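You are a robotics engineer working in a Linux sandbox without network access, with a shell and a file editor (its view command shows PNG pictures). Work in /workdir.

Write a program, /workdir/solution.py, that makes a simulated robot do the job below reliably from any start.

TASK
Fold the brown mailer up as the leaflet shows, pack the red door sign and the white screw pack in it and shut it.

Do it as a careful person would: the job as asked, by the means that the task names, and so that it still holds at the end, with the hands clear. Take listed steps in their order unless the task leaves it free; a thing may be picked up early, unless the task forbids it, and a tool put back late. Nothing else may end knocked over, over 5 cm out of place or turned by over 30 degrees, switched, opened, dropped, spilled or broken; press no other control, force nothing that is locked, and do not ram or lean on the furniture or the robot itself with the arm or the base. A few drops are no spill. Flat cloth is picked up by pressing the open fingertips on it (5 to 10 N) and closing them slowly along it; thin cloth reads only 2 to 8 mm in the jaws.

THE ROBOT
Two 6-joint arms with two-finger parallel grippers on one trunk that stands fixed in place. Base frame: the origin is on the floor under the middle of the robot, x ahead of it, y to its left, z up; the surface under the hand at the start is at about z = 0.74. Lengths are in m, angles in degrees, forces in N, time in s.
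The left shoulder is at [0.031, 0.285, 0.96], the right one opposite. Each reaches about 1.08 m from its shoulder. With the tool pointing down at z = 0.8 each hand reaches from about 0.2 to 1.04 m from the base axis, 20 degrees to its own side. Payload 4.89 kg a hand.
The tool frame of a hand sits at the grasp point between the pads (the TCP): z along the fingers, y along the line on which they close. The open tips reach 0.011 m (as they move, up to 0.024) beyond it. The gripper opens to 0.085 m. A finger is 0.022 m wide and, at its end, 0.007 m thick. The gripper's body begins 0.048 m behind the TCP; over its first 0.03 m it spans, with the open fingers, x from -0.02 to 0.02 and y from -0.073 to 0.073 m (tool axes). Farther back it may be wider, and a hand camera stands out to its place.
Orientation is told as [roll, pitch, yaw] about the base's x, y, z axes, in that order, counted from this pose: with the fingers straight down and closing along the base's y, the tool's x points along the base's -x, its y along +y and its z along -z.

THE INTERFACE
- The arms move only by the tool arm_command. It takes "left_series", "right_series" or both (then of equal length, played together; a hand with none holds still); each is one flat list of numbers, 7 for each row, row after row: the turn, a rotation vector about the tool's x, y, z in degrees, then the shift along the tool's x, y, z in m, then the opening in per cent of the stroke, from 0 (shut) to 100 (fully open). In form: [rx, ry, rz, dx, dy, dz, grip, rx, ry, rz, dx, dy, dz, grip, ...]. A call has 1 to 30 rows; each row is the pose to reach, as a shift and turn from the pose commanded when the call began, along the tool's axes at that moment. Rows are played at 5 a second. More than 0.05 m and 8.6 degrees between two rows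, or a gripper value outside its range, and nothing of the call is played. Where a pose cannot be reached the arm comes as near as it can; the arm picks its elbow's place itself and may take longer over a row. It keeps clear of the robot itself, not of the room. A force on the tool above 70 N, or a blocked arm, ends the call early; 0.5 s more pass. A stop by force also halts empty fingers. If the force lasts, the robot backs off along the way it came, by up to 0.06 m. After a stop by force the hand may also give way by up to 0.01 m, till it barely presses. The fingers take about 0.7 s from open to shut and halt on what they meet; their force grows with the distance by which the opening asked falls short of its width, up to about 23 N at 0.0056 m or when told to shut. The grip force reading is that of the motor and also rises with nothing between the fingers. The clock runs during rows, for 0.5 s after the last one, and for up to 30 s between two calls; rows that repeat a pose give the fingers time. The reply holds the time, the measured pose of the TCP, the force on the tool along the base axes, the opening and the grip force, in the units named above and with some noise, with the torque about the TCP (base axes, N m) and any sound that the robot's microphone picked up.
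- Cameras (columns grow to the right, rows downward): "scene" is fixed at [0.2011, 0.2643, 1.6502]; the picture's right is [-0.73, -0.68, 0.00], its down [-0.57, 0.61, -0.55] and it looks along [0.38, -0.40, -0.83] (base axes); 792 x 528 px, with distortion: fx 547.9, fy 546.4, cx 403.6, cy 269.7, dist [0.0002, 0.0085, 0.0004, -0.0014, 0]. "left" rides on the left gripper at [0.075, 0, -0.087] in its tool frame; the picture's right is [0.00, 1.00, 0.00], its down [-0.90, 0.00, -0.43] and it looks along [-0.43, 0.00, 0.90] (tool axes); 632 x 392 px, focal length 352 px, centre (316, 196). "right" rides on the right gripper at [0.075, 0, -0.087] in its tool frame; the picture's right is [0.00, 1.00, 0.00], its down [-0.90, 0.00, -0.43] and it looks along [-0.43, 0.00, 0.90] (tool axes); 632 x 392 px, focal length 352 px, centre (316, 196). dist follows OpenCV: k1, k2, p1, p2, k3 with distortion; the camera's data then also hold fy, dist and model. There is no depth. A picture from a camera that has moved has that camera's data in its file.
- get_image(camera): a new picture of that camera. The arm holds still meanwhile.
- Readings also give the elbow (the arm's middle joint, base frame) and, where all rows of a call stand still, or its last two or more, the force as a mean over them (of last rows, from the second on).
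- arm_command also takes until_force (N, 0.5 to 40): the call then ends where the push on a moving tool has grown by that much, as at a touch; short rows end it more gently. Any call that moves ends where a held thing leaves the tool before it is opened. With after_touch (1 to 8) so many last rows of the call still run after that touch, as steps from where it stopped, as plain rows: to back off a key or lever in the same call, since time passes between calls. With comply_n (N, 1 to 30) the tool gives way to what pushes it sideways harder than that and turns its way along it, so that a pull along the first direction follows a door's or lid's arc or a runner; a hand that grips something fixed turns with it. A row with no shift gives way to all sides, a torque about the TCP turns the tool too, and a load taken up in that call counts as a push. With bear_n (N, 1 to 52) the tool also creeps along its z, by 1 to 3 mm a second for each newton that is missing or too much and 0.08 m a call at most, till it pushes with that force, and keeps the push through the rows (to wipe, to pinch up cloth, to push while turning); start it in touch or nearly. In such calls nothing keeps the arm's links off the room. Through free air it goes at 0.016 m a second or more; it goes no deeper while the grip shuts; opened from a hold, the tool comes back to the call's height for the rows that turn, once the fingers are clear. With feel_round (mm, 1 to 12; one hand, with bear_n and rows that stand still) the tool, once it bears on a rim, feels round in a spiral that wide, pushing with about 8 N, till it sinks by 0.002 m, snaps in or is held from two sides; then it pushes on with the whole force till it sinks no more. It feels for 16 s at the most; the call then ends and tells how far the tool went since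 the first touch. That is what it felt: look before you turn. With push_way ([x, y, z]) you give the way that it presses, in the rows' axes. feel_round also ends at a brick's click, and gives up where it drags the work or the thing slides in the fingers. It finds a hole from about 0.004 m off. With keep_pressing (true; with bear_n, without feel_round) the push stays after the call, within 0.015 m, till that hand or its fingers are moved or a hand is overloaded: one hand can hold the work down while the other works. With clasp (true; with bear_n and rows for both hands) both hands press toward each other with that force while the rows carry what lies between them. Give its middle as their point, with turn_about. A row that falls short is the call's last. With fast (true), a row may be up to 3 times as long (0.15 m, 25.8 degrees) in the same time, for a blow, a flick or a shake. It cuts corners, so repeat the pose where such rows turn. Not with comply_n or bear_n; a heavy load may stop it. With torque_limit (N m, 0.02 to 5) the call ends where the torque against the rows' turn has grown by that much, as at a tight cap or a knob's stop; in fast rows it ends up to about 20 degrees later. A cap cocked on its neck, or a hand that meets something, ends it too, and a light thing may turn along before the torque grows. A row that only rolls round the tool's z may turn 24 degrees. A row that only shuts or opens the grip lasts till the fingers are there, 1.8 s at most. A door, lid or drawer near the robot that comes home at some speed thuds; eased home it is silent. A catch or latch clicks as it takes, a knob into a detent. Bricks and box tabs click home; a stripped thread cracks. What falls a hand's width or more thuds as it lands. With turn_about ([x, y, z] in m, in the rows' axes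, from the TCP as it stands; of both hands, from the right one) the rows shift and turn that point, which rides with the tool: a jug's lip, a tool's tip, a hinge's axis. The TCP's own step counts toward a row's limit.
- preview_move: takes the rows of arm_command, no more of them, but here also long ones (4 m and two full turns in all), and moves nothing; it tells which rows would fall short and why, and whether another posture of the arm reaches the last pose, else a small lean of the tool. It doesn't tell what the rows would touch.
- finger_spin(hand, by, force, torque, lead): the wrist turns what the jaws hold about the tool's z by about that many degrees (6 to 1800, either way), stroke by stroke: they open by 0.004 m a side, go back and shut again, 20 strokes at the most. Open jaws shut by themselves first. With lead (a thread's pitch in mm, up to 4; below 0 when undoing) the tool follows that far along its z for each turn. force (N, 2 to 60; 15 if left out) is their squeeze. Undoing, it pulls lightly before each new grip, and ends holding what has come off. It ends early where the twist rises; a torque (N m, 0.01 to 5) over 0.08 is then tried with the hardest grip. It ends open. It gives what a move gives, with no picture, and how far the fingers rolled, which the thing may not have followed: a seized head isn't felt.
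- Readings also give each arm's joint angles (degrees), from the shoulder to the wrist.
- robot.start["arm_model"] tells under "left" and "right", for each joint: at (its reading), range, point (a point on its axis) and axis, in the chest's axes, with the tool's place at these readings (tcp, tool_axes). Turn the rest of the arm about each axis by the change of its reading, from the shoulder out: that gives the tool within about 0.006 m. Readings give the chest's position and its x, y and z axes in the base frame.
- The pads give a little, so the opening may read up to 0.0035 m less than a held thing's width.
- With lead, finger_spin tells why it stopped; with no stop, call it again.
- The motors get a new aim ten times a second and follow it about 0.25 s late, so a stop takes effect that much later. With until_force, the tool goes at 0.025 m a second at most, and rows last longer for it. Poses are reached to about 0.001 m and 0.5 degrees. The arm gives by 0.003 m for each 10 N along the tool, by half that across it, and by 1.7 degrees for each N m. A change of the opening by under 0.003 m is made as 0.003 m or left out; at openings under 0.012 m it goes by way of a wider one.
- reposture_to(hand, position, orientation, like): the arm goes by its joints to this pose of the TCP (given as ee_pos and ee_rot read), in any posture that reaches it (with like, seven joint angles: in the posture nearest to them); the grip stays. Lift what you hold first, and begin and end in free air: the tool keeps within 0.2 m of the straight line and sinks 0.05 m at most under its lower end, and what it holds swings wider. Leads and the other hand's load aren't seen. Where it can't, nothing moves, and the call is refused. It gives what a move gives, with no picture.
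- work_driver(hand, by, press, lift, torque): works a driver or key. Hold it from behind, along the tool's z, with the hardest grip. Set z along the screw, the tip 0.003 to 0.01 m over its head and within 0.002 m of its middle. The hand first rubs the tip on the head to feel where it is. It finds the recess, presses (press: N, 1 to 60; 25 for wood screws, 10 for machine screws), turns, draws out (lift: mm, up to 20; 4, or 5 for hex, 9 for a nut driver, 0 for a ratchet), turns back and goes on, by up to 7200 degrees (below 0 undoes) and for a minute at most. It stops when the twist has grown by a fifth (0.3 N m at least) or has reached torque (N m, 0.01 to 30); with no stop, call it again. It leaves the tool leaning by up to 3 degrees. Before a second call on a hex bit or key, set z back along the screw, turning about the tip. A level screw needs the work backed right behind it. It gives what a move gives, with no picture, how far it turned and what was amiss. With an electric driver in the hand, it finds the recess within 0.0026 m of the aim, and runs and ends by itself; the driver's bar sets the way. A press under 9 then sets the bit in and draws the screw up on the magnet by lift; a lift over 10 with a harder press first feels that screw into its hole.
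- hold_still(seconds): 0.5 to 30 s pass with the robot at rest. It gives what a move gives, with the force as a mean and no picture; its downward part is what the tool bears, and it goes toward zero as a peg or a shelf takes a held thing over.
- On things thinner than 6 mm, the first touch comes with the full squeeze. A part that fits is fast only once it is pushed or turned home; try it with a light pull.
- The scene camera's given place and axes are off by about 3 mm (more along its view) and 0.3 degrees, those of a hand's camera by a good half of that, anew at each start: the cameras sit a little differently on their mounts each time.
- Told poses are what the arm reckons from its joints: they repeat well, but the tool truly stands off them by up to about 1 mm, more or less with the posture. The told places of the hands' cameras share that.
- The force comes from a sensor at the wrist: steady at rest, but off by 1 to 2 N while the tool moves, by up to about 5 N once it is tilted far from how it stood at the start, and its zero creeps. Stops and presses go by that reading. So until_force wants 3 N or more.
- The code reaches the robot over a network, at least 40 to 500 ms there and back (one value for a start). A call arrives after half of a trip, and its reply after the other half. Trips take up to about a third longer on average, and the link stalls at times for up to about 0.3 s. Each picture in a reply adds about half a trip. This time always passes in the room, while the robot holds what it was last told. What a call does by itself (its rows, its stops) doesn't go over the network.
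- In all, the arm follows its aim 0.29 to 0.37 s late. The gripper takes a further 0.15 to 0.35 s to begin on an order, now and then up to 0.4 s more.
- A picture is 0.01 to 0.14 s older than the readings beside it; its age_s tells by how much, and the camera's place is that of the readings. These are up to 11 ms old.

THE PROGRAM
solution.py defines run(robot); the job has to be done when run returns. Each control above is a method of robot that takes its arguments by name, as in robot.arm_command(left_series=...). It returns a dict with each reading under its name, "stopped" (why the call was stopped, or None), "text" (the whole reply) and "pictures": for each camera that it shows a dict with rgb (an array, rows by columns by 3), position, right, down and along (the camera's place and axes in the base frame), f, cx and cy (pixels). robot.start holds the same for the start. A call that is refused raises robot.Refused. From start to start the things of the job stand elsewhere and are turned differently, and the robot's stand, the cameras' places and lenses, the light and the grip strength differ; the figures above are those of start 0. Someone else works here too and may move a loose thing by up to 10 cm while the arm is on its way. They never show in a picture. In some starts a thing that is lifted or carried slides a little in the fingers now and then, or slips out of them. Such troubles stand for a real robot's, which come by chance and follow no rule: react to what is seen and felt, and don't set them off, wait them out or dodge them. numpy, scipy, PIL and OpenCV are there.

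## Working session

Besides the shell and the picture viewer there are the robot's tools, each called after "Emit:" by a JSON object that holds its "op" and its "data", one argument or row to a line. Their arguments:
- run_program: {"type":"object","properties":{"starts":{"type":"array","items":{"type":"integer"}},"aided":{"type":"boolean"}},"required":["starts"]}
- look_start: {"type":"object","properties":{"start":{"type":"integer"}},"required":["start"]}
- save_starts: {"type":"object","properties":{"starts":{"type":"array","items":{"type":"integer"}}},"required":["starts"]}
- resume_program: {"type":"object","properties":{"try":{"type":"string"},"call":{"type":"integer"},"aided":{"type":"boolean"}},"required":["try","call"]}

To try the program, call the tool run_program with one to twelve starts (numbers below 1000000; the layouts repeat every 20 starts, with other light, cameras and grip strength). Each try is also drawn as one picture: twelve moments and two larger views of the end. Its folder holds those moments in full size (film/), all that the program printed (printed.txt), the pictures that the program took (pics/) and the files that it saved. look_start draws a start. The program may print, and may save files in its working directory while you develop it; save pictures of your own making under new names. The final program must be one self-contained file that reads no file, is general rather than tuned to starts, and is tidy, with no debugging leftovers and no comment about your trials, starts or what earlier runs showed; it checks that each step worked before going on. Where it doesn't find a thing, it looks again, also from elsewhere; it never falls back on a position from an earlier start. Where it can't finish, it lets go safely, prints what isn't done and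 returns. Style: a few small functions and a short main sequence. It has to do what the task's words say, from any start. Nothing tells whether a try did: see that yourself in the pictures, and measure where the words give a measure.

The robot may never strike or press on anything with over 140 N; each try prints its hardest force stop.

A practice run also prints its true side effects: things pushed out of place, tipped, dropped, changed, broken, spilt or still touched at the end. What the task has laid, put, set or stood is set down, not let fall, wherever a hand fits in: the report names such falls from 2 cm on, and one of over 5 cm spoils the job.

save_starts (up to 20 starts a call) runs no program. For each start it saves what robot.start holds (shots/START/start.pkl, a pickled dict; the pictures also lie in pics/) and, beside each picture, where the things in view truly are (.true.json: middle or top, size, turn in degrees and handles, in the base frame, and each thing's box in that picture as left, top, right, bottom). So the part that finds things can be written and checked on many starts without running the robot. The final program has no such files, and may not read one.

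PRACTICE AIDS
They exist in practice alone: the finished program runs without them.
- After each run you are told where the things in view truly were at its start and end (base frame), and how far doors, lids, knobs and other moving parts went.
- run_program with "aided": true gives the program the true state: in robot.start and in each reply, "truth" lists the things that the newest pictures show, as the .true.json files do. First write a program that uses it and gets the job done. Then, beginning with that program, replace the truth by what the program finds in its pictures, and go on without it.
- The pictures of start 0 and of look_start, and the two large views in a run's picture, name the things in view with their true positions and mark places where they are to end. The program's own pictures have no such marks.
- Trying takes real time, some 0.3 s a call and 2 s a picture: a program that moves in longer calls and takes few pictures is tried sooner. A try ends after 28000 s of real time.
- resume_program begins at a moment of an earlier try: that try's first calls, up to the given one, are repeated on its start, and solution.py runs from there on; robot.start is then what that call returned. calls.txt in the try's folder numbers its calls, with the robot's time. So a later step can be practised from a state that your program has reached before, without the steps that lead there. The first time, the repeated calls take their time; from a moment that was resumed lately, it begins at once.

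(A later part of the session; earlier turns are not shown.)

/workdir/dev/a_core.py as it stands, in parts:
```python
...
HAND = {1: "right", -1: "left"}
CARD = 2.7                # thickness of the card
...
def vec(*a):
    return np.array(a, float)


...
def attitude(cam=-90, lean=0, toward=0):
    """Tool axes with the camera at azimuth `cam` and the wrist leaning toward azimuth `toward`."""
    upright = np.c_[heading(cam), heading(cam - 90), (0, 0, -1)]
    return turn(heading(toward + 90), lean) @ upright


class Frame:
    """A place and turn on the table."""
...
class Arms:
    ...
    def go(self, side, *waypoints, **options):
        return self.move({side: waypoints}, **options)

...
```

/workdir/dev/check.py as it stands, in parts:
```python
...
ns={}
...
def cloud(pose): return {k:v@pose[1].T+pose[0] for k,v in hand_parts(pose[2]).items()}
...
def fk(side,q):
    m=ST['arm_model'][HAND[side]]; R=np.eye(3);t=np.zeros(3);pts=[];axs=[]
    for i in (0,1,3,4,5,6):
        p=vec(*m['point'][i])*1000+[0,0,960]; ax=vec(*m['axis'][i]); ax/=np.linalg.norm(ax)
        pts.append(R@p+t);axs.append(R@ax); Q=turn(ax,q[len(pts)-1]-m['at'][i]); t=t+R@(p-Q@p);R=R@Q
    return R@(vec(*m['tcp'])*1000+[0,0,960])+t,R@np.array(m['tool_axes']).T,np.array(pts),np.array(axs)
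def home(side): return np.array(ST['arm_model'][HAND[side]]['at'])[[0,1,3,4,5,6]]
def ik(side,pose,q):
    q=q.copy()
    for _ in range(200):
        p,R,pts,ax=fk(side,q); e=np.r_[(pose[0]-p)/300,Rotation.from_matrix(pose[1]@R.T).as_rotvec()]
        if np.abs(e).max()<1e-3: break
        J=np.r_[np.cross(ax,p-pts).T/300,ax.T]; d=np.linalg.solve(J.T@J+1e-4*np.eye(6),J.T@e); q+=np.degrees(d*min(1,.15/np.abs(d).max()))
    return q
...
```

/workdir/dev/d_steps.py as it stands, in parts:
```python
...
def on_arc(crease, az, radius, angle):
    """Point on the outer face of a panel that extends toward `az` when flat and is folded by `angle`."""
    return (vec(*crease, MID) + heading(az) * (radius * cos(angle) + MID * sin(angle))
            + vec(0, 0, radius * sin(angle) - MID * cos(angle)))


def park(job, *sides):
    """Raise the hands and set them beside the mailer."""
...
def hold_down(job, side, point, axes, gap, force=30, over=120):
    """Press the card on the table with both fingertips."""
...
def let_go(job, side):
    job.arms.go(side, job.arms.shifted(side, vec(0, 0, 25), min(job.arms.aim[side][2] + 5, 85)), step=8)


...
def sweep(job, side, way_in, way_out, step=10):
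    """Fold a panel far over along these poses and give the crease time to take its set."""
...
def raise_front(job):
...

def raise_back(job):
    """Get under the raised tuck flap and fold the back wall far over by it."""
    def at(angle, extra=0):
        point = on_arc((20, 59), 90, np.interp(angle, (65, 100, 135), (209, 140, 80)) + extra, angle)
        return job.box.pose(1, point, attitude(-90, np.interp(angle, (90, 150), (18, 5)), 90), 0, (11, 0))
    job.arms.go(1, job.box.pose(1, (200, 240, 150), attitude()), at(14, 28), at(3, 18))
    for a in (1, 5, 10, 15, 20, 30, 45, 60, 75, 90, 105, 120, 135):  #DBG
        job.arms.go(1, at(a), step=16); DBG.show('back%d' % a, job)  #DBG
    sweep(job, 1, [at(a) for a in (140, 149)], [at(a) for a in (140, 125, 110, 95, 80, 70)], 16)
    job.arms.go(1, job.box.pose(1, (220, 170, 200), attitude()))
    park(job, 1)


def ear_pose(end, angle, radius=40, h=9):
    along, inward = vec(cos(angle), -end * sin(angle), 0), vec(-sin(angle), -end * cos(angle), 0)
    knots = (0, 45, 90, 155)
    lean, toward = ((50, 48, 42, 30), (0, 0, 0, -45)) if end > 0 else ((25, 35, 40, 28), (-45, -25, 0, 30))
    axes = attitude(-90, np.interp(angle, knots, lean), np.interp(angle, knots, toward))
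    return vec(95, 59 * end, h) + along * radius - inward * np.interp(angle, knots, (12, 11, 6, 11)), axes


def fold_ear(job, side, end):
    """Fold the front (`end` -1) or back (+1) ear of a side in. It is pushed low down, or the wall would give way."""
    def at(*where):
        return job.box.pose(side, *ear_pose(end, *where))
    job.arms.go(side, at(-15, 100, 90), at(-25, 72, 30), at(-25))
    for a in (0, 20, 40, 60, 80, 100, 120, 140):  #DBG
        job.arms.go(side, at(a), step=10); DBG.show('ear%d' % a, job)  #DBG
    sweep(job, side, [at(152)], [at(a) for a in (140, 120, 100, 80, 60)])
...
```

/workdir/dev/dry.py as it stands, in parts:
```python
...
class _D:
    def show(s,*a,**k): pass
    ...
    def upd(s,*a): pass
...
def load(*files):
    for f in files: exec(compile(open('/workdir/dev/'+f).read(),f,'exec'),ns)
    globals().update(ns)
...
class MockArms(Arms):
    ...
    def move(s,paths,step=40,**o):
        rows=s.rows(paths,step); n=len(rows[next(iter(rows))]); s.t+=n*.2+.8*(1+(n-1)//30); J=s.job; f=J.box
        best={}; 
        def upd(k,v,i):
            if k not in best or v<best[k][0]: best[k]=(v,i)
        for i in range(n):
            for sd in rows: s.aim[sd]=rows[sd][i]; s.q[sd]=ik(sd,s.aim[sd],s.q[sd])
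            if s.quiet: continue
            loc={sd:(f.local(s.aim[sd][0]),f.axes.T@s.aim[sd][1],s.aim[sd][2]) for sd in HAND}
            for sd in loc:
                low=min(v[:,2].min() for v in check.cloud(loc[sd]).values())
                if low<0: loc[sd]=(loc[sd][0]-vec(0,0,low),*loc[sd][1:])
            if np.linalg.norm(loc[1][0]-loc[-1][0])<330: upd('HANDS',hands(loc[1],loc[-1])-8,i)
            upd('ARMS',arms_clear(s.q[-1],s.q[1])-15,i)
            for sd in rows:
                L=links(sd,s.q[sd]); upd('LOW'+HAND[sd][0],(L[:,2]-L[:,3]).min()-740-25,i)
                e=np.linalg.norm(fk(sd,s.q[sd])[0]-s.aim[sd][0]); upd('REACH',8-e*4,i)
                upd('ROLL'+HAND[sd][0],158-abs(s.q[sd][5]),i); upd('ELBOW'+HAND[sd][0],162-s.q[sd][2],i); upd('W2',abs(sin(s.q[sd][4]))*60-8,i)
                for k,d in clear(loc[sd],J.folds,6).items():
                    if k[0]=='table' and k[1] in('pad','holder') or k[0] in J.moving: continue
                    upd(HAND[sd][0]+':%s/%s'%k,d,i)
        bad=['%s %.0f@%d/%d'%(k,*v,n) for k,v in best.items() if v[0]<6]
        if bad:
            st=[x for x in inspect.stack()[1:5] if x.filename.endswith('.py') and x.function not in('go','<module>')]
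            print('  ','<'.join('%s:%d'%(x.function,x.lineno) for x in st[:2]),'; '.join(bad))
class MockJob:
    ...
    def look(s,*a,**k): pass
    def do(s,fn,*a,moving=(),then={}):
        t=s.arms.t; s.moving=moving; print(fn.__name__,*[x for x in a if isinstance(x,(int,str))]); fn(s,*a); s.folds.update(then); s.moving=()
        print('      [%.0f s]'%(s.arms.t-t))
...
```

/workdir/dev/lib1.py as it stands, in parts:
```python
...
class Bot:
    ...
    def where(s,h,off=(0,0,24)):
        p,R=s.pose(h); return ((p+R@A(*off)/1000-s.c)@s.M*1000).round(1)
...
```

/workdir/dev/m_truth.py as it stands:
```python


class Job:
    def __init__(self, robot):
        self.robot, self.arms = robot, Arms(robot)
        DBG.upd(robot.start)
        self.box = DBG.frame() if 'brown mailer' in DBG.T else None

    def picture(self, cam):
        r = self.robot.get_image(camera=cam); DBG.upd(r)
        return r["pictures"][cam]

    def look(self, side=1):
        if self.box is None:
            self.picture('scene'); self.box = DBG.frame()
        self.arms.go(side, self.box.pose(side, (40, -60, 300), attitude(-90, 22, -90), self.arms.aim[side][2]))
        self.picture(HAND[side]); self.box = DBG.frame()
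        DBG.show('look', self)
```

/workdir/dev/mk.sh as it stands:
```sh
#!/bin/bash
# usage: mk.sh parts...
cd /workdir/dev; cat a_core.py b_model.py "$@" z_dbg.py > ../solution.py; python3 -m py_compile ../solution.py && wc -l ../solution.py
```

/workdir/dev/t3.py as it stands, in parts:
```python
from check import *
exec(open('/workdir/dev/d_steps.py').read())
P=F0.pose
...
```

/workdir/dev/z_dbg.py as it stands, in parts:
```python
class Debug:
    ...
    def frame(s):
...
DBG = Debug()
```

```bash
cd /workdir; cat runs/021_start3/solution.py | sed -n '/^def run/,/^class Debug/p'; python3 - <<'E'
import json,re
d=json.load(open('runs/021_start3/prev.json'))
for e in d:
    if 'every row' not in e[-1]: print(e[:-1], e[-1][:200].replace('\n',' '))
E
```

```text
def run(robot):
    import json, re
    job = Job(robot); arms = job.arms
    W = Frame(0, 0, 740, -90)
    arms.go(-1, W.pose(-1, (450, 450, 300), attitude(), 85))
    out = []
    for cam, lean, tw in ((-90, 0, 0), (0, 0, 0), (-90, 28, -90), (-90, 28, -45), (-90, 15, -90), (-90, 30, 0), (-90, 48, 0), (0, 30, 0), (-90, 25, 30), (-90, 45, -90)):
        for y in (-80, 0, 80, 160, 240, 320):
            for h in (10, 100):
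                xs = list(range(560, 190, -15))
                rows = [W.pose(1, (y, x, h), attitude(cam, lean, tw), 85) for x in xs]
                p0, a0, _ = arms.aim[1]
                ser = [float(v) for p, ax, g in rows for v in (*Rotation.from_matrix(a0.T @ ax).as_rotvec(degrees=True), *(a0.T @ (p - p0) / 1000), 100)]
                r = robot.preview_move(right_series=ser)
                out.append((cam, lean, tw, y, h, r['text']))
    json.dump(out, open('prev.json', 'w'))


class Debug:
[-90, 0, 0, 240, 10] right hand would fall short: row 21, 22, 23, 24, 25 (row 21: the arm would meet the robot's body; short by 0.008 m and 0.0 degrees; another posture of the arm reaches the last pose)
[-90, 0, 0, 320, 10] right hand would fall short: row 18, 19, 20, 21, 22, 23, 24, 25 (row 18: the arm would meet the robot's body; short by 0.011 m and 0.0 degrees; no clear posture reaches the last pose from here; it doe
[-90, 0, 0, 320, 100] right hand would fall short: row 21, 22, 23, 24, 25 (row 21: the arm would meet the robot's body; short by 0.007 m and 0.0 degrees; no clear posture reaches the last pose from here; it does with the t
[0, 0, 0, -80, 10] right hand would fall short: row 23, 24, 25 (row 23: the arm would meet the robot's body; short by 0.008 m and 0.0 degrees; no clear posture reaches the last pose from here)
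[0, 0, 0, 0, 10] right hand would fall short: row 23, 24, 25 (row 23: the arm would meet the robot's body; short by 0.008 m and 0.0 degrees; no clear posture reaches the last pose from here)
[0, 0, 0, 80, 10] right hand would fall short: row 23, 24, 25 (row 23: the arm would meet the robot's body; short by 0.008 m and 0.0 degrees; no clear posture reaches the last pose from here)
[0, 0, 0, 160, 10] right hand would fall short: row 23, 24, 25 (row 23: the arm would meet the robot's body; short by 0.008 m and 0.0 degrees; no clear posture reaches the last pose from here)
[0, 0, 0, 240, 10] right hand would fall short: row 21, 22, 23, 24, 25 (row 21: the arm would meet the robot's body; short by 0.008 m and 0.0 degrees; no clear posture reaches the last pose from here)
[0, 0, 0, 320, 10] right hand would fall short: row 18, 19, 20, 21, 22, 23, 24, 25 (row 18: the arm would meet the robot's body; short by 0.012 m and 0.0 degrees; no clear posture reaches the last pose from here)
[0, 0, 0, 320, 100] right hand would fall short: row 22, 23, 24, 25 (row 22: the arm would meet the robot's body; short by 0.016 m and 0.0 degrees; no clear posture reaches the last pose from here; it does with the tool 
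[-90, 28, -90, -80, 10] right hand would fall short: row 19, 20, 21, 22, 23, 24, 25 (row 19: the arm would meet the robot's body; short by 0.004 m and 0.0 degrees; no clear posture reaches the last pose from here; it does wi
[-90, 28, -90, 0, 10] right hand would fall short: row 19, 20, 21, 22, 23, 24, 25 (row 19: the arm would meet the robot's body; short by 0.004 m and 0.0 degrees; no clear posture reaches the last pose from here; it does wi
[-90, 28, -90, 80, 10] right hand would fall short: row 19, 20, 21, 22, 23, 24, 25 (row 19: the arm would meet the robot's body; short by 0.004 m and 0.0 degrees; no clear posture reaches the last pose from here; it does wi
[-90, 28, -90, 160, 10] right hand would fall short: row 19, 20, 21, 22, 23, 24, 25 (row 19: the arm would meet the robot's body; short by 0.004 m and 0.0 degrees; no clear posture reaches the last pose from here; it does wi
[-90, 28, -90, 240, 10] right hand would fall short: row 14, 15, 16, 17, 18, 19, 20, 21, 22, 23, 24, 25 (row 14: the arm would meet the robot's body; short by 0.013 m and 0.0 degrees; no clear posture reaches the last pose f
[-90, 28, -90, 240, 100] right hand would fall short: row 14, 15, 16, 17, 18, 19, 20, 21, 22, 23, 24, 25 (row 14: the arm would meet the robot's body; short by 0.009 m and 0.0 degrees; another posture of the arm reaches the l
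[-90, 28, -90, 320, 10] right hand would fall short: row 11, 12, 13, 14, 15, 16, 17, 18, 19, 20, 21, 22, 23, 24, 25 (row 11: the arm would meet the robot's body; short by 0.018 m and 0.0 degrees; no clear posture reaches the
[-90, 28, -90, 320, 100] right hand would fall short: row 11, 12, 13, 14, 15, 16, 17, 18, 19, 20, 21, 22, 23, 24, 25 (row 11: the arm would meet the robot's body; short by 0.015 m and 0.0 degrees; no clear posture reaches the
[-90, 28, -45, -80, 10] right hand would fall short: row 21, 22, 23, 24, 25 (row 21: the arm would meet the robot's body; short by 0.014 m and 0.0 degrees; no clear posture reaches the last pose from here; it does with the t
[-90, 28, -45, 0, 10] right hand would fall short: row 21, 22, 23, 24, 25 (row 21: the arm would meet the robot's body; short by 0.014 m and 0.0 degrees; no clear posture reaches the last pose from here; it does with the t
[-90, 28, -45, 80, 10] right hand would fall short: row 21, 22, 23, 24, 25 (row 21: the arm would meet the robot's body; short by 0.014 m and 0.0 degrees; no clear posture reaches the last pose from here; it does with the t
[-90, 28, -45, 80, 100] right hand would fall short: row 25 (row 25: the arm would meet the robot's body; short by 0.016 m and 0.0 degrees; no clear posture reaches the last pose from here; it does with the tool turned by [-
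[-90, 28, -45, 160, 10] right hand would fall short: row 16, 17, 18, 19, 20, 21, 22, 23, 24, 25 (row 16: the arm would meet the robot's body; short by 0.018 m and 0.0 degrees; no clear posture reaches the last pose from here
[-90, 28, -45, 160, 100] right hand would fall short: row 16, 17, 18, 19, 20, 21, 22, 23, 24, 25 (row 16: the arm would meet the robot's body; short by 0.007 m and 0.0 degrees; another posture of the arm reaches the last pose
[-90, 28, -45, 240, 10] right hand would fall short: row 12, 13, 14, 15, 16, 17, 18, 19, 20, 21, 22, 23, 24, 25 (row 12: the arm would meet the robot's body; short by 0.012 m and 0.0 degrees; no clear posture reaches the las
[-90, 28, -45, 240, 100] right hand would fall short: row 13, 14, 15, 16, 17, 18, 19, 20, 21, 22, 23, 24, 25 (row 13: the arm would meet the robot's body; short by 0.007 m and 0.0 degrees; no clear posture reaches the last po
[-90, 28, -45, 320, 10] right hand would fall short: row 11, 12, 13, 14, 15, 16, 17, 18, 19, 20, 21, 22, 23, 24, 25 (row 11: the arm would meet the robot's body; short by 0.018 m and 0.0 degrees; no clear posture reaches the
[-90, 28, -45, 320, 100] right hand would fall short: row 12, 13, 14, 15, 16, 17, 18, 19, 20, 21, 22, 23, 24, 25 (row 12: the arm would meet the robot's body; short by 0.007 m and 0.0 degrees; no clear posture reaches the las
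[-90, 15, -90, 160, 10] right hand would fall short: row 23, 24, 25 (row 23: the arm would meet the robot's body; short by 0.008 m and 0.0 degrees; no clear posture reaches the last pose from here; it does with the tool turn
[-90, 15, -90, 240, 10] right hand would fall short: row 16, 17, 18, 19, 20, 21, 22, 23, 24, 25 (row 16: the arm would meet the robot's body; short by 0.009 m and 0.0 degrees; another posture of the arm reaches the last pose
[-90, 15, -90, 240, 100] right hand would fall short: row 19, 20, 21, 22, 23, 24, 25 (row 19: the arm would meet the robot's body; short by 0.009 m and 0.0 degrees; another posture of the arm reaches the last pose)
[-90, 15, -90, 320, 10] right hand would fall short: row 13, 14, 15, 16, 17, 18, 19, 20, 21, 22, 23, 24, 25 (row 13: the arm would meet the robot's body; short by 0.01 m and 0.0 degrees; no clear posture reaches the last pos
[-90, 15, -90, 320, 100] right hand would fall short: row 15, 16, 17, 18, 19, 20, 21, 22, 23, 24, 25 (row 15: the arm would meet the robot's body; short by 0.005 m and 0.0 degrees; no clear posture reaches the last pose from 
[-90, 30, 0, 80, 10] right hand would fall short: row 23, 24, 25 (row 23: the arm would meet the robot's body; short by 0.018 m and 0.0 degrees; no clear posture reaches the last pose from here; it does with the tool turn
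[-90, 30, 0, 80, 100] right hand would fall short: row 25 (row 25: the arm would meet the robot's body; short by 0.011 m and 0.0 degrees; no clear posture reaches the last pose from here; it does with the tool turned by [-
[-90, 30, 0, 160, 10] right hand would fall short: row 18, 19, 20, 21, 22, 23, 24, 25 (row 18: the arm would meet the robot's body; short by 0.005 m and 0.0 degrees; no clear posture reaches the last pose from here; it doe
[-90, 30, 0, 160, 100] right hand would fall short: row 21, 22, 23, 24, 25 (row 21: the arm would meet the robot's body; short by 0.017 m and 0.0 degrees; no clear posture reaches the last pose from here; it does with the t
[-90, 30, 0, 240, 10] right hand would fall short: row 17, 18, 19, 20, 21, 22, 23, 24, 25 (row 17: the arm would meet the robot's body; short by 0.013 m and 0.0 degrees; no clear posture reaches the last pose from here; it
[-90, 30, 0, 240, 100] right hand would fall short: row 19, 20, 21, 22, 23, 24, 25 (row 19: the arm would meet the robot's body; short by 0.004 m and 0.0 degrees; no clear posture reaches the last pose from here; it does wi
[-90, 30, 0, 320, 10] right hand would fall short: row 17, 18, 19, 20, 21, 22, 23, 24, 25 (row 17: the arm would meet the robot's body; short by 0.015 m and 0.0 degrees; no clear posture reaches the last pose from here; it
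[-90, 30, 0, 320, 100] right hand would fall short: row 18, 19, 20, 21, 22, 23, 24, 25 (row 18: the arm would meet the robot's body; short by 0.006 m and 0.0 degrees; no clear posture reaches the last pose from here)
[-90, 48, 0, 0, 10] right hand would fall short: row 25 (row 25: the arm would meet the robot's body; short by 0.016 m and 0.0 degrees; no clear posture reaches the last pose from here; it does with the tool turned by [-
[-90, 48, 0, 0, 100] right hand would fall short: row 25 (row 25: the arm would meet the robot's body; short by 0.007 m and 0.0 degrees; no clear posture reaches the last pose from here; it does with the tool turned by [-
[-90, 48, 0, 80, 10] right hand would fall short: row 20, 21, 22, 23, 24, 25 (row 20: the arm would meet the robot's body; short by 0.018 m and 0.0 degrees; another posture of the arm reaches the last pose)
[-90, 48, 0, 80, 100] right hand would fall short: row 20, 21, 22, 23, 24, 25 (row 20: the arm would meet the robot's body; short by 0.016 m and 0.0 degrees; another posture of the arm reaches the last pose)
[-90, 48, 0, 160, 10] right hand would fall short: row 17, 18, 19, 20, 21, 22, 23, 24, 25 (row 17: the arm would meet the robot's body; short by 0.009 m and 0.0 degrees; no clear posture reaches the last pose from here; it
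[-90, 48, 0, 160, 100] right hand would fall short: row 18, 19, 20, 21, 22, 23, 24, 25 (row 18: the arm would meet the robot's body; short by 0.011 m and 0.0 degrees; no clear posture reaches the last pose from here; it doe
[-90, 48, 0, 240, 10] right hand would fall short: row 17, 18, 19, 20, 21, 22, 23, 24, 25 (row 17: the arm would meet the robot's body; short by 0.013 m and 0.0 degrees; no clear posture reaches the last pose from here; it
[-90, 48, 0, 240, 100] right hand would fall short: row 18, 19, 20, 21, 22, 23, 24, 25 (row 18: the arm would meet the robot's body; short by 0.009 m and 0.0 degrees; no clear posture reaches the last pose from here)
[-90, 48, 0, 320, 10] right hand would fall short: row 18, 19, 20, 21, 22, 23, 24, 25 (row 18: the arm would meet the robot's body; short by 0.004 m and 0.0 degrees; no clear posture reaches the last pose from here; it doe
[-90, 48, 0, 320, 100] right hand would fall short: row 18, 19, 20, 21, 22, 23, 24, 25 (row 18: the arm would meet the robot's body; short by 0.006 m and 0.0 degrees; no clear posture reaches the last pose from here)
[0, 30, 0, -80, 10] right hand would fall short: row 23, 24, 25 (row 23: the arm would meet the robot's body; short by 0.009 m and 0.0 degrees; no clear posture reaches the last pose from here)
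[0, 30, 0, 0, 10] right hand would fall short: row 23, 24, 25 (row 23: the arm would meet the robot's body; short by 0.008 m and 0.0 degrees; no clear posture reaches the last pose from here)
[0, 30, 0, 80, 10] right hand would fall short: row 23, 24, 25 (row 23: the arm would meet the robot's body; short by 0.018 m and 0.0 degrees; no clear posture reaches the last pose from here)
[0, 30, 0, 80, 100] right hand would fall short: row 25 (row 25: the arm would meet the robot's body; short by 0.011 m and 0.0 degrees; no clear posture reaches the last pose from here; it does with the tool turned by [0
[0, 30, 0, 160, 10] right hand would fall short: row 18, 19, 20, 21, 22, 23, 24, 25 (row 18: the arm would meet the robot's body; short by 0.005 m and 0.0 degrees; no clear posture reaches the last pose from here)
[0, 30, 0, 160, 100] right hand would fall short: row 21, 22, 23, 24, 25 (row 21: the arm would meet the robot's body; short by 0.017 m and 0.0 degrees; another posture of the arm reaches the last pose)
[0, 30, 0, 240, 10] right hand would fall short: row 17, 18, 19, 20, 21, 22, 23, 24, 25 (row 17: the arm would meet the robot's body; short by 0.013 m and 0.0 degrees; no clear posture reaches the last pose from here)
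[0, 30, 0, 240, 100] right hand would fall short: row 20, 21, 22, 23, 24, 25 (row 20: the arm would meet the robot's body; short by 0.014 m and 0.0 degrees; no clear posture reaches the last pose from here; it does with t
[0, 30, 0, 320, 10] right hand would fall short: row 17, 18, 19, 20, 21, 22, 23, 24, 25 (row 17: the arm would meet the robot's body; short by 0.015 m and 0.0 degrees; no clear posture reaches the last pose from here)
[0, 30, 0, 320, 100] right hand would fall short: row 19, 20, 21, 22, 23, 24, 25 (row 19: the arm would meet the robot's body; short by 0.004 m and 0.0 degrees; no clear posture reaches the last pose from here)
[-90, 25, 30, 160, 10] right hand would fall short: row 24, 25 (row 24: the arm would meet the robot's body; short by 0.013 m and 0.0 degrees; no clear posture reaches the last pose from here; it does with the tool turned b
[-90, 25, 30, 240, 10] right hand would fall short: row 21, 22, 23, 24, 25 (row 21: the arm would meet the robot's body; short by 0.007 m and 0.0 degrees; no clear posture reaches the last pose from here; it does with the t
[-90, 25, 30, 240, 100] right hand would fall short: row 23, 24, 25 (row 23: the arm would meet the robot's body; short by 0.016 m and 0.0 degrees; no clear posture reaches the last pose from here; it does with the tool turn
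[-90, 25, 30, 320, 10] right hand would fall short: row 21, 22, 23, 24, 25 (row 21: the arm would meet the robot's body; short by 0.018 m and 0.0 degrees; no clear posture reaches the last pose from here; it does with the t
[-90, 25, 30, 320, 100] right hand would fall short: row 21, 22, 23, 24, 25 (row 21: the arm would meet the robot's body; short by 0.007 m and 0.0 degrees; no clear posture reaches the last pose from here; it does with the t
[-90, 45, -90, -80, 10] right hand would fall short: row 18, 19, 20, 21, 22, 23, 24, 25 (row 18: the arm would meet the robot's body; short by 0.009 m and 0.0 degrees; no clear posture reaches the last pose from here)
[-90, 45, -90, 0, 10] right hand would fall short: row 18, 19, 20, 21, 22, 23, 24, 25 (row 18: the arm would meet the robot's body; short by 0.009 m and 0.0 degrees; no clear posture reaches the last pose from here)
[-90, 45, -90, 80, 10] right hand would fall short: row 18, 19, 20, 21, 22, 23, 24, 25 (row 18: the arm would meet the robot's body; short by 0.009 m and 0.0 degrees; no clear posture reaches the last pose from here; it doe
[-90, 45, -90, 160, 10] right hand would fall short: row 17, 18, 19, 20, 21, 22, 23, 24, 25 (row 17: the arm would meet the robot's body; short by 0.016 m and 0.0 degrees; no clear posture reaches the last pose from here)
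[-90, 45, -90, 160, 100] right hand would fall short: row 19, 20, 21, 22, 23, 24, 25 (row 19: the arm would meet the robot's body; short by 0.011 m and 0.0 degrees; no clear posture reaches the last pose from here; it does wi
[-90, 45, -90, 240, 10] right hand would fall short: row 10, 11, 12, 13, 14, 15, 16, 17, 18, 19, 20, 21, 22, 23, 24, 25 (row 10: the arm would meet the robot's body; short by 0.012 m and 0.0 degrees; no clear posture reaches
[-90, 45, -90, 240, 100] right hand would fall short: row 11, 12, 13, 14, 15, 16, 17, 18, 19, 20, 21, 22, 23, 24, 25 (row 11: the arm would meet the robot's body; short by 0.009 m and 0.0 degrees; another posture of the arm r
[-90, 45, -90, 320, 10] right hand would fall short: row 6, 7, 8, 9, 10, 11, 12, 13, 14, 15, 16, 17, 18, 19, 20, 21, 22, 23, 24, 25 (row 6: the arm would meet the robot's body; short by 0.008 m and 0.0 degrees; no clear post
[-90, 45, -90, 320, 100] right hand would fall short: row 8, 9, 10, 11, 12, 13, 14, 15, 16, 17, 18, 19, 20, 21, 22, 23, 24, 25 (row 8: the arm would meet the robot's body; short by 0.018 m and 0.0 degrees; no clear posture re
```

```bash
cd /workdir/dev; cat > t7.py <<'E'
from check import *
import json,re
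d=json.load(open('/workdir/runs/021_start3/prev.json'))
W=Frame(0,0,740,-90); xs=list(range(560,190,-15))
for cam,lean,tw,y,h,t in d:
    if 'every row' in t or h!=10: continue
    k=int(re.search(r'row (\d+)',t).group(1))-1; sh=float(re.search(r'short by ([\d.]+)',t).group(1))*1000
    q=home(1)
    for x in xs[:k]+[xs[k]+sh]:
        pose=W.pose(1,(y,x,h),attitude(cam,lean,tw),85); q=ik(1,pose,q)
    p,R,pts,ax=fk(1,q); C=np.concatenate(list(cloud(pose).values()))
    print((cam,lean,tw,y),'x=%.0f'%x,q.round().astype(int),'w1',pts[3].round().astype(int),'w2',pts[4].round().astype(int),'hand',C[C[:,0].argmin()].round().astype(int))
E
python3 t7.py
```

```text
(-90, 0, 0, 240) x=268 [ 12   6 160 166  90  12] w1 [ 196 -385 1003] w2 [ 170 -260 1003] hand [ 170 -254  881]
(-90, 0, 0, 320) x=316 [ -8   6 160 166  90  -8] w1 [ 200 -432 1003] w2 [ 217 -306 1003] hand [ 218 -334  881]
(0, 0, 0, -80) x=238 [ 56  29 119 148  90 -34] w1 [ 287  -74 1003] w2 [ 182   -3 1003] hand [163  94 801]
(0, 0, 0, 0) x=238 [ 50  22 131 153  90 -40] w1 [ 271 -158 1003] w2 [ 174  -77 1003] hand [164  14 801]
(0, 0, 0, 80) x=238 [ 42  16 143 159  90 -48] w1 [ 248 -241 1003] w2 [ 164 -147 1003] hand [164 -66 801]
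(0, 0, 0, 160) x=238 [ 30  10 153 163  90 -60] w1 [ 216 -320 1003] w2 [ 152 -211 1003] hand [ 164 -146  801]
(0, 0, 0, 240) x=268 [ 12   6 160 166  90 -78] w1 [ 196 -385 1003] w2 [ 170 -260 1003] hand [ 194 -226  801]
(0, 0, 0, 320) x=317 [ -8   6 160 166  90 -98] w1 [ 201 -432 1003] w2 [ 218 -306 1003] hand [ 243 -306  801]
(-90, 28, -90, -80) x=294 [ 62  35 122 171 114  59] w1 [242 -66 949] w2 [130  -6 949] hand [ 109   80 1009]
(-90, 28, -90, 0) x=294 [ 57  31 134 182 113  53] w1 [ 229 -150  945] w2 [123 -80 945] hand [ 109    0 1009]
(-90, 28, -90, 80) x=294 [ 49  29 146 195 111  46] w1 [ 210 -235  940] w2 [ 114 -152  940] hand [ 109  -80 1009]
(-90, 28, -90, 160) x=294 [ 38  32 158 212 107  35] w1 [ 181 -317  935] w2 [ 103 -217  935] hand [ 109 -160 1009]
(-90, 28, -90, 240) x=378 [ 12  36 160 223  96  11] w1 [ 199 -383  927] w2 [ 173 -259  927] hand [ 193 -240 1009]
(-90, 28, -90, 320) x=428 [ -8  36 160 223  86  -7] w1 [ 204 -433  927] w2 [ 222 -308  927] hand [ 243 -320 1009]
(-90, 28, -45, -80) x=274 [ 55  35 133 195  95  54] w1 [ 243 -149  927] w2 [139 -76 927] hand [ 130  -22 1015]
(-90, 28, -45, 0) x=274 [ 47  33 145 206  91  47] w1 [ 223 -235  926] w2 [ 130 -148  926] hand [ 130 -102 1015]
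(-90, 28, -45, 80) x=274 [ 35  34 157 218  85  36] w1 [ 191 -319  927] w2 [ 118 -215  927] hand [ 130 -182 1015]
(-90, 28, -45, 160) x=353 [ 11  33 159 216  75  14] w1 [ 203 -386  933] w2 [ 179 -261  933] hand [ 209 -262 1015]
(-90, 28, -45, 240) x=407 [ -9  29 159 206  68  -5] w1 [ 210 -435  943] w2 [ 229 -310  943] hand [ 263 -342 1015]
(-90, 28, -45, 320) x=428 [-25  25 159 194  64 -22] w1 [ 202 -478  955] w2 [ 255 -363  955] hand [ 284 -422 1015]
(-90, 15, -90, 160) x=238 [ 38  18 159 189  99  37] w1 [ 175 -320  974] w2 [  96 -221  974] hand [ 110 -174  851]
(-90, 15, -90, 240) x=344 [ 11  20 159 193  93  11] w1 [ 208 -383  969] w2 [ 184 -259  969] hand [ 216 -254  851]
(-90, 15, -90, 320) x=390 [ -8  20 159 193  88  -7] w1 [ 212 -433  969] w2 [ 229 -307  969] hand [ 262 -334  851]
(-90, 30, 0, 80) x=248 [ 21  27 159 197  62  23] w1 [ 201 -360  949] w2 [ 156 -241  949] hand [ 150 -141  828]
(-90, 30, 0, 160) x=310 [  0  19 159 179  60   0] w1 [ 210 -413  969] w2 [ 210 -286  969] hand [ 212 -237  856]
(-90, 30, 0, 240) x=333 [-18  13 160 162  62 -20] w1 [ 201 -457  986] w2 [ 239 -336  986] hand [ 235 -317  856]
(-90, 30, 0, 320) x=335 [-34   8 159 149  66 -38] w1 [ 185 -497 1000] w2 [ 257 -393 1000] hand [ 237 -397  856]
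(-90, 48, 0, 0) x=216 [ 27  52 155 234  49  38] w1 [ 196 -342  874] w2 [ 137 -229  874] hand [ 118 -107  827]
(-90, 48, 0, 80) x=293 [  4  42 159 205  42   7] w1 [ 203 -402  911] w2 [ 194 -275  911] hand [ 195 -187  827]
(-90, 48, 0, 160) x=329 [-14  29 160 174  44 -20] w1 [ 205 -448  945] w2 [ 235 -325  945] hand [ 231 -267  827]
(-90, 48, 0, 240) x=333 [-31  19 159 149  50 -42] w1 [ 193 -492  969] w2 [ 259 -383  969] hand [ 235 -347  827]
(-90, 48, 0, 320) x=309 [-50  14 159 132  61 -61] w1 [ 163 -531  984] w2 [ 260 -450  984] hand [ 211 -427  827]
(0, 30, 0, -80) x=239 [ 46  33 137 192  69 -40] w1 [ 265 -201  931] w2 [ 174 -112  931] hand [164  67 801]
(0, 30, 0, 0) x=238 [ 36  30 149 197  66 -50] w1 [ 235 -285  937] w2 [ 161 -182  937] hand [164 -13 801]
(0, 30, 0, 80) x=248 [ 21  27 159 197  62 -67] w1 [ 201 -360  949] w2 [ 156 -241  949] hand [174 -93 801]
(0, 30, 0, 160) x=310 [  0  19 159 179  60 -90] w1 [ 210 -413  969] w2 [ 210 -286  969] hand [ 236 -173  801]
(0, 30, 0, 240) x=333 [ -18   13  160  162   62 -110] w1 [ 201 -457  986] w2 [ 239 -336  986] hand [ 259 -253  801]
(0, 30, 0, 320) x=335 [ -34    8  159  149   66 -128] w1 [ 185 -497 1000] w2 [ 257 -393 1000] hand [ 261 -333  801]
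(-90, 25, 30, 160) x=228 [  8   9 159 159  67   6] w1 [ 202 -392  996] w2 [ 184 -267  996] hand [ 152 -211  851]
(-90, 25, 30, 240) x=267 [-11   4 159 147  71 -13] w1 [ 203 -440 1008] w2 [ 226 -315 1008] hand [ 191 -291  851]
(-90, 25, 30, 320) x=278 [-28   1 159 139  77 -30] w1 [ 190 -481 1016] w2 [ 249 -369 1016] hand [ 202 -371  851]
(-90, 45, -90, -80) x=314 [ 66  43 121 187 130  58] w1 [214 -56 891] w2 [ 98  -5 891] hand [ 61  80 944]
(-90, 45, -90, 0) x=314 [ 62  42 134 201 128  53] w1 [ 204 -140  886] w2 [ 92 -79 886] hand [ 61   0 944]
(-90, 45, -90, 80) x=314 [ 55  44 145 219 125  45] w1 [ 189 -224  879] w2 [  85 -151  879] hand [ 61 -80 944]
(-90, 45, -90, 160) x=336 [ 41  52 154 243 117  31] w1 [ 180 -308  868] w2 [  97 -212  868] hand [  83 -160  944]
(-90, 45, -90, 240) x=437 [ 12  55 154 253  99   9] w1 [ 215 -379  859] w2 [ 188 -255  859] hand [ 184 -240  944]
(-90, 45, -90, 320) x=493 [ -8  54 153 252  84  -6] w1 [ 227 -436  859] w2 [ 244 -310  859] hand [ 240 -320  944]
```

```bash
cd /workdir/dev; python3 - <<'E'
s=open('d_steps.py').read()
a=s.index('def raise_back(job):'); b=s.index('def ear_pose')
s=s[:a]+'''def raise_back(job):
    """Get under the raised tuck flap and fold the back wall far over by it."""
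    def at(angle, extra=0):
        point = on_arc((20, 59), 90, np.interp(angle, (20, 42), (209, 196)) + extra, angle)
        return job.box.pose(1, point, attitude(-90, np.interp(angle, (20, 42, 90, 160), (18, 8, 8, -10)), 90), 0, (11, 0))
    job.arms.go(1, job.box.pose(1, (200, 240, 150), attitude()), at(14, 28), at(3, 18))
    for a in (1, 10, 20, 30, 42, 55, 70, 85, 100, 112, 124, 136, 148):  #DBG
        job.arms.go(1, at(a), step=16); DBG.show('back%d' % a, job)  #DBG
    sweep(job, 1, [at(a) for a in (153, 158)], [at(a) for a in (148, 136, 124, 112, 100, 85, 70)], 16)
    job.arms.go(1, job.box.pose(1, (220, 170, 200), attitude()))
    park(job, 1)


def slide(job, x, y, yaw):
    """Press on both side flaps and draw the mailer over the table to this place."""
    arms, box = job.arms, job.box

    def both(frame, h):
        return {side: frame.pose(side, (170, 0, CARD + h), attitude(0, 8, 0), 85, (11, 0)) for side in HAND}
    start, goal = vec(*box.origin, box.yaw), vec(x, y, box.origin[2], yaw)
    for step, stations in ((40, [both(box, 120), both(box, 8)]), (4, [both(box, 0), both(box, -4)]),
                           (8, [both(Frame(*start + (goal - start) * t), -4) for t in np.linspace(0, 1, 9)]),
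                           (10, [both(Frame(*goal), 30)])):
        arms.move({side: [station[side] for station in stations] for side in HAND}, step)
        DBG.show('slide', job)  #DBG


'''+s[b:]
open('d_steps.py','w').write(s)
s=open('dry.py').read()
s=s.replace("162-s.q[sd][2],i)","163-s.q[sd][2],i); C=np.concatenate(list(check.cloud(s.aim[sd]).values())); upd('BODY',(C[:,0]-np.where(C[:,2]<870,165,105)).min(),i)")
open('dry.py','w').write(s)
E
cat > r1.py <<'E'


def run(robot):
    job = Job(robot)
    park(job, -1, 1)
    job.look()
    raise_front(job)
    job.box = DBG.frame()
    hold_down(job, -1, (180, 0, CARD), attitude(0, 20, 0), 85, 38)
    raise_back(job)
    let_go(job, -1)
    park(job, -1)
    job.look()
    park(job, 1)
    slide(job, 550, job.box.origin[1], -90)
    park(job, -1, 1)
    job.look()
    for side in (1, -1):
        park(job, side)
        hold_down(job, -side, (180, 0, CARD), attitude(0, 20, 0), 85, 38)
        job.box = DBG.frame()
        fold_ear(job, side, 1)
        fold_ear(job, side, -1)
        park(job, side)
        let_go(job, -side)
    park(job, -1, 1)
    job.look()
E
cat > t5.py <<'E'
import dry; from dry import *
load('d_steps.py'); from dry import *
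ns['push_until']=fake_push
J=MockJob(*map(float,sys.argv[1:]))
J.do(park,-1,1)
J.do(raise_front,moving=("front","left front ear","right front ear","lid","tuck"),then={"front":88,"tuck":28})
J.do(hold_down,-1,(180,0,CARD),attitude(0,20,0),85)
J.do(raise_back,moving=('back','lid','tuck','left back ear','right back ear','left wing','right wing'),then={'back':86})
J.do(let_go,-1); J.do(park,-1)
J.do(slide,550,J.box.origin[1],-90); J.box=Frame(550,J.box.origin[1],740,-90)
for s in (1,-1):
    J.do(park,s)
    J.do(hold_down,-s,(180,0,CARD),attitude(0,20,0),85)
    for e,n in ((1,'back'),(-1,'front')):
        n='%s %s ear'%(HAND[s],n); J.do(fold_ear,s,e,moving=(n,),then={n:88})
    J.do(park,s); J.do(let_go,-s); J.do(park,-s)
print(J.arms.t)
E
python3 t5.py 486 -84; ./mk.sh d_steps.py m_truth.py r1.py
```

```text
park -1 1
      [2 s]
raise_front
      [78 s]
hold_down -1 85
      [4 s]
raise_back
      [38 s]
let_go -1
      [2 s]
park -1
      [4 s]
slide 550 -90
   slide:118<do:54 r:right front ear/holder 5@14/15; r:right back ear/holder 6@14/15; l:left front ear/holder 5@14/15; l:left back ear/holder 6@14/15
   slide:118<do:54 r:right front ear/holder 5@2/3; r:right back ear/holder 5@2/3; l:left front ear/holder 5@2/3; l:left back ear/holder 5@2/3; r:right front ear/link 4@2/3; l:left front ear/link 4@2/3; r:right back ear/link 5@2/3; l:left back ear/link 5@2/3
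   slide:118<do:54 r:right front ear/holder 5@0/10; r:right front ear/link 4@0/10; r:right back ear/holder 4@1/10; r:right back ear/link 1@2/10; l:left front ear/holder 5@0/10; l:left front ear/link 4@0/10; l:left back ear/holder 4@1/10; l:left back ear/link 1@2/10; r:right back ear/pad 1@2/10; l:left back ear/pad 1@2/10; r:right wing/body 2@9/10; r:right wing/backbox 0@7/10; l:left wing/body 2@9/10; l:left wing/backbox 0@7/10
   slide:118<do:54 r:right wing/body 2@3/4; r:right wing/backbox 0@0/4; l:left wing/body 2@3/4; l:left wing/backbox 0@0/4
      [10 s]
park 1
      [4 s]
hold_down -1 85
      [4 s]
fold_ear 1 1
      [23 s]
fold_ear 1 -1
   fold_ear:136<do:54 r:right back ear/link 3@1/2
   fold_ear:136<do:54 r:right back ear/link 5@0/2
   sweep:73<fold_ear:137 r:right back ear/link 3@1/7
      [22 s]
park 1
      [2 s]
let_go -1
      [2 s]
park -1
      [4 s]
park -1
      [1 s]
hold_down 1 85
      [6 s]
fold_ear -1 1
      [23 s]
fold_ear -1 -1
   fold_ear:136<do:54 l:left back ear/link 3@1/2
   fold_ear:136<do:54 l:left back ear/link 5@0/2
   sweep:73<fold_ear:137 l:left back ear/link 3@1/7
      [22 s]
park -1
      [2 s]
let_go 1
      [2 s]
park 1
      [4 s]
258.39999999999964
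416 ../solution.py
```

```bash
cd /workdir/dev; sed -i 's/frame.pose(side, (170, 0, CARD + h), attitude(0, 8, 0), 85, (11, 0))/frame.pose(side, (182, 0, CARD + h), attitude(0, 15, 0), 85, (11, 0))/' d_steps.py; ./mk.sh d_steps.py m_truth.py r1.py
```

```text
416 ../solution.py
```

Emit:
{"op": "run_program", "data": {
  "starts": [3],
  "aided": true
}}

```text
start 3: the program ran to its end; ended at 285 s after 133 calls; force stops 0; side effects: none; picture: runs/022_start3/film.png
truly, at the start (base frame, m): brown mailer middle [0.486, -0.084, 0.741], turned -88.0 degrees; red door sign middle [0.502, 0.289, 0.748], turned 66.0 degrees; brown mailer inside top [0.49, -0.084, 0.743], turned -88.0 degrees; white screw pack middle [0.503, -0.363, 0.748], turned -127.0 degrees; brown mailer right inner wall middle [0.491, -0.278, 0.741], turned to 0.0 degrees (shut 90.0, open 0.0); brown mailer right wall top middle [0.491, -0.245, 0.741], turned to 0.0 degrees (shut 90.0, open 0.0); brown mailer left lid wing middle [0.66, 0.029, 0.741], turned to 0.0 degrees (shut 90.0, open 0.0); brown mailer right outer wall middle [0.49, -0.212, 0.741], turned to -0.0 degrees (shut 90.0, open 0.0); brown mailer right back ear middle [0.577, -0.203, 0.741], turned to 0.0 degrees (shut 90.0, open 0.0); brown mailer left back ear middle [0.57, 0.039, 0.741], turned to 0.0 degrees (shut 90.0, open 0.0); brown mailer left inner wall middle [0.481, 0.109, 0.741], turned to 0.0 degrees (shut 90.0, open 0.0); brown mailer right front ear middle [0.402, -0.208, 0.741], turned to -0.0 degrees (shut 90.0, open 0.0); brown mailer right lid wing middle [0.666, -0.188, 0.741], turned to 0.0 degrees (shut 90.0, open 0.0); brown mailer left wall top middle [0.482, 0.076, 0.741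], turned to 0.0 degrees (shut 90.0, open 0.0); brown mailer left outer wall middle [0.483, 0.044, 0.741], turned to -0.0 degrees (shut 90.0, open 0.0); orange t-shirt middle [0.647, -0.69, 0.775], its own corners (two of the hem, then the upper outer ends) [[0.567, -0.685, 0.742], [0.642, -0.667, 0.741], [0.664, -0.788, 0.741], [0.587, -0.617, 0.743]], the middle of its top edge [0.739, -0.742, 0.742], 17% lying open
truly, at the end (base frame, m): brown mailer middle [0.54, -0.086, 0.742], turned -90.0 degrees; brown mailer inside top [0.544, -0.086, 0.743], turned -90.0 degrees; white screw pack middle [0.503, -0.363, 0.748], turned -127.0 degrees; brown mailer tuck flap middle [0.665, -0.087, 0.924], turned to 27.1 degrees (shut 90.0, open 0.0); brown mailer left inner wall middle [0.541, 0.107, 0.742], turned to 1.0 degrees (shut 90.0, open 0.0); brown mailer left lid wing middle [0.653, 0.022, 0.844], turned to 0.1 degrees (shut 90.0, open 0.0); brown mailer left wall top middle [0.541, 0.075, 0.742], turned to -1.0 degrees (shut 90.0, open 0.0); brown mailer left front ear middle [0.502, 0.009, 0.774], turned to 90.6 degrees (shut 90.0, open 0.0); brown mailer left back ear middle [0.598, 0.019, 0.778], turned to 65.3 degrees (shut 90.0, open 0.0); brown mailer left outer wall middle [0.541, 0.042, 0.742], turned to 0.1 degrees (shut 90.0, open 0.0); brown mailer lid middle [0.652, -0.087, 0.843], turned to 19.7 degrees (shut 90.0, open 0.0); brown mailer right lid wing middle [0.652, -0.195, 0.844], turned to 0.1 degrees (shut 90.0, open 0.0); brown mailer right front ear middle [0.501, -0.181, 0.774], turned to 90.8 degrees (shut 90.0, open 0.0); brown mailer front wall middle [0.476, -0.086, 0.77], turned to 79.0 degrees (shut 90.0, open 0.0); brown mailer right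 back ear middle [0.597, -0.192, 0.778], turned to 65.3 degrees (shut 90.0, open 0.0); brown mailer back wall middle [0.617, -0.086, 0.765], turned to 52.8 degrees (shut 90.0, open 0.0)
truly, parts that move: brown mailer right inner wall turns from 90 (shut) to 0 (open) degrees: 0 at the start, 0 to 1.4 on the way, 1.1 at the end; brown mailer right wall top turns from 90 (shut) to 0 (open) degrees: 0 at the start, -1.3 to 0 on the way, -1.2 at the end; brown mailer left lid wing turns from 90 (shut) to 0 (open) degrees: 0 at the start, 0 to 0.2 on the way, 0.1 at the end; brown mailer right outer wall turns from 90 (shut) to 0 (open) degrees: -0 at the start, -0.1 to 0.2 on the way, 0.1 at the end; brown mailer right back ear turns from 90 (shut) to 0 (open) degrees: 0 at the start, 0 to 139 on the way, 65.3 at the end; brown mailer left back ear turns from 90 (shut) to 0 (open) degrees: 0 at the start, 0 to 139.3 on the way, 65.3 at the end; brown mailer left inner wall turns from 90 (shut) to 0 (open) degrees: 0 at the start, 0 to 1.4 on the way, 1 at the end; brown mailer right front ear turns from 90 (shut) to 0 (open) degrees: -0 at the start, -23.9 to 153.7 on the way, 90.8 at the end
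```

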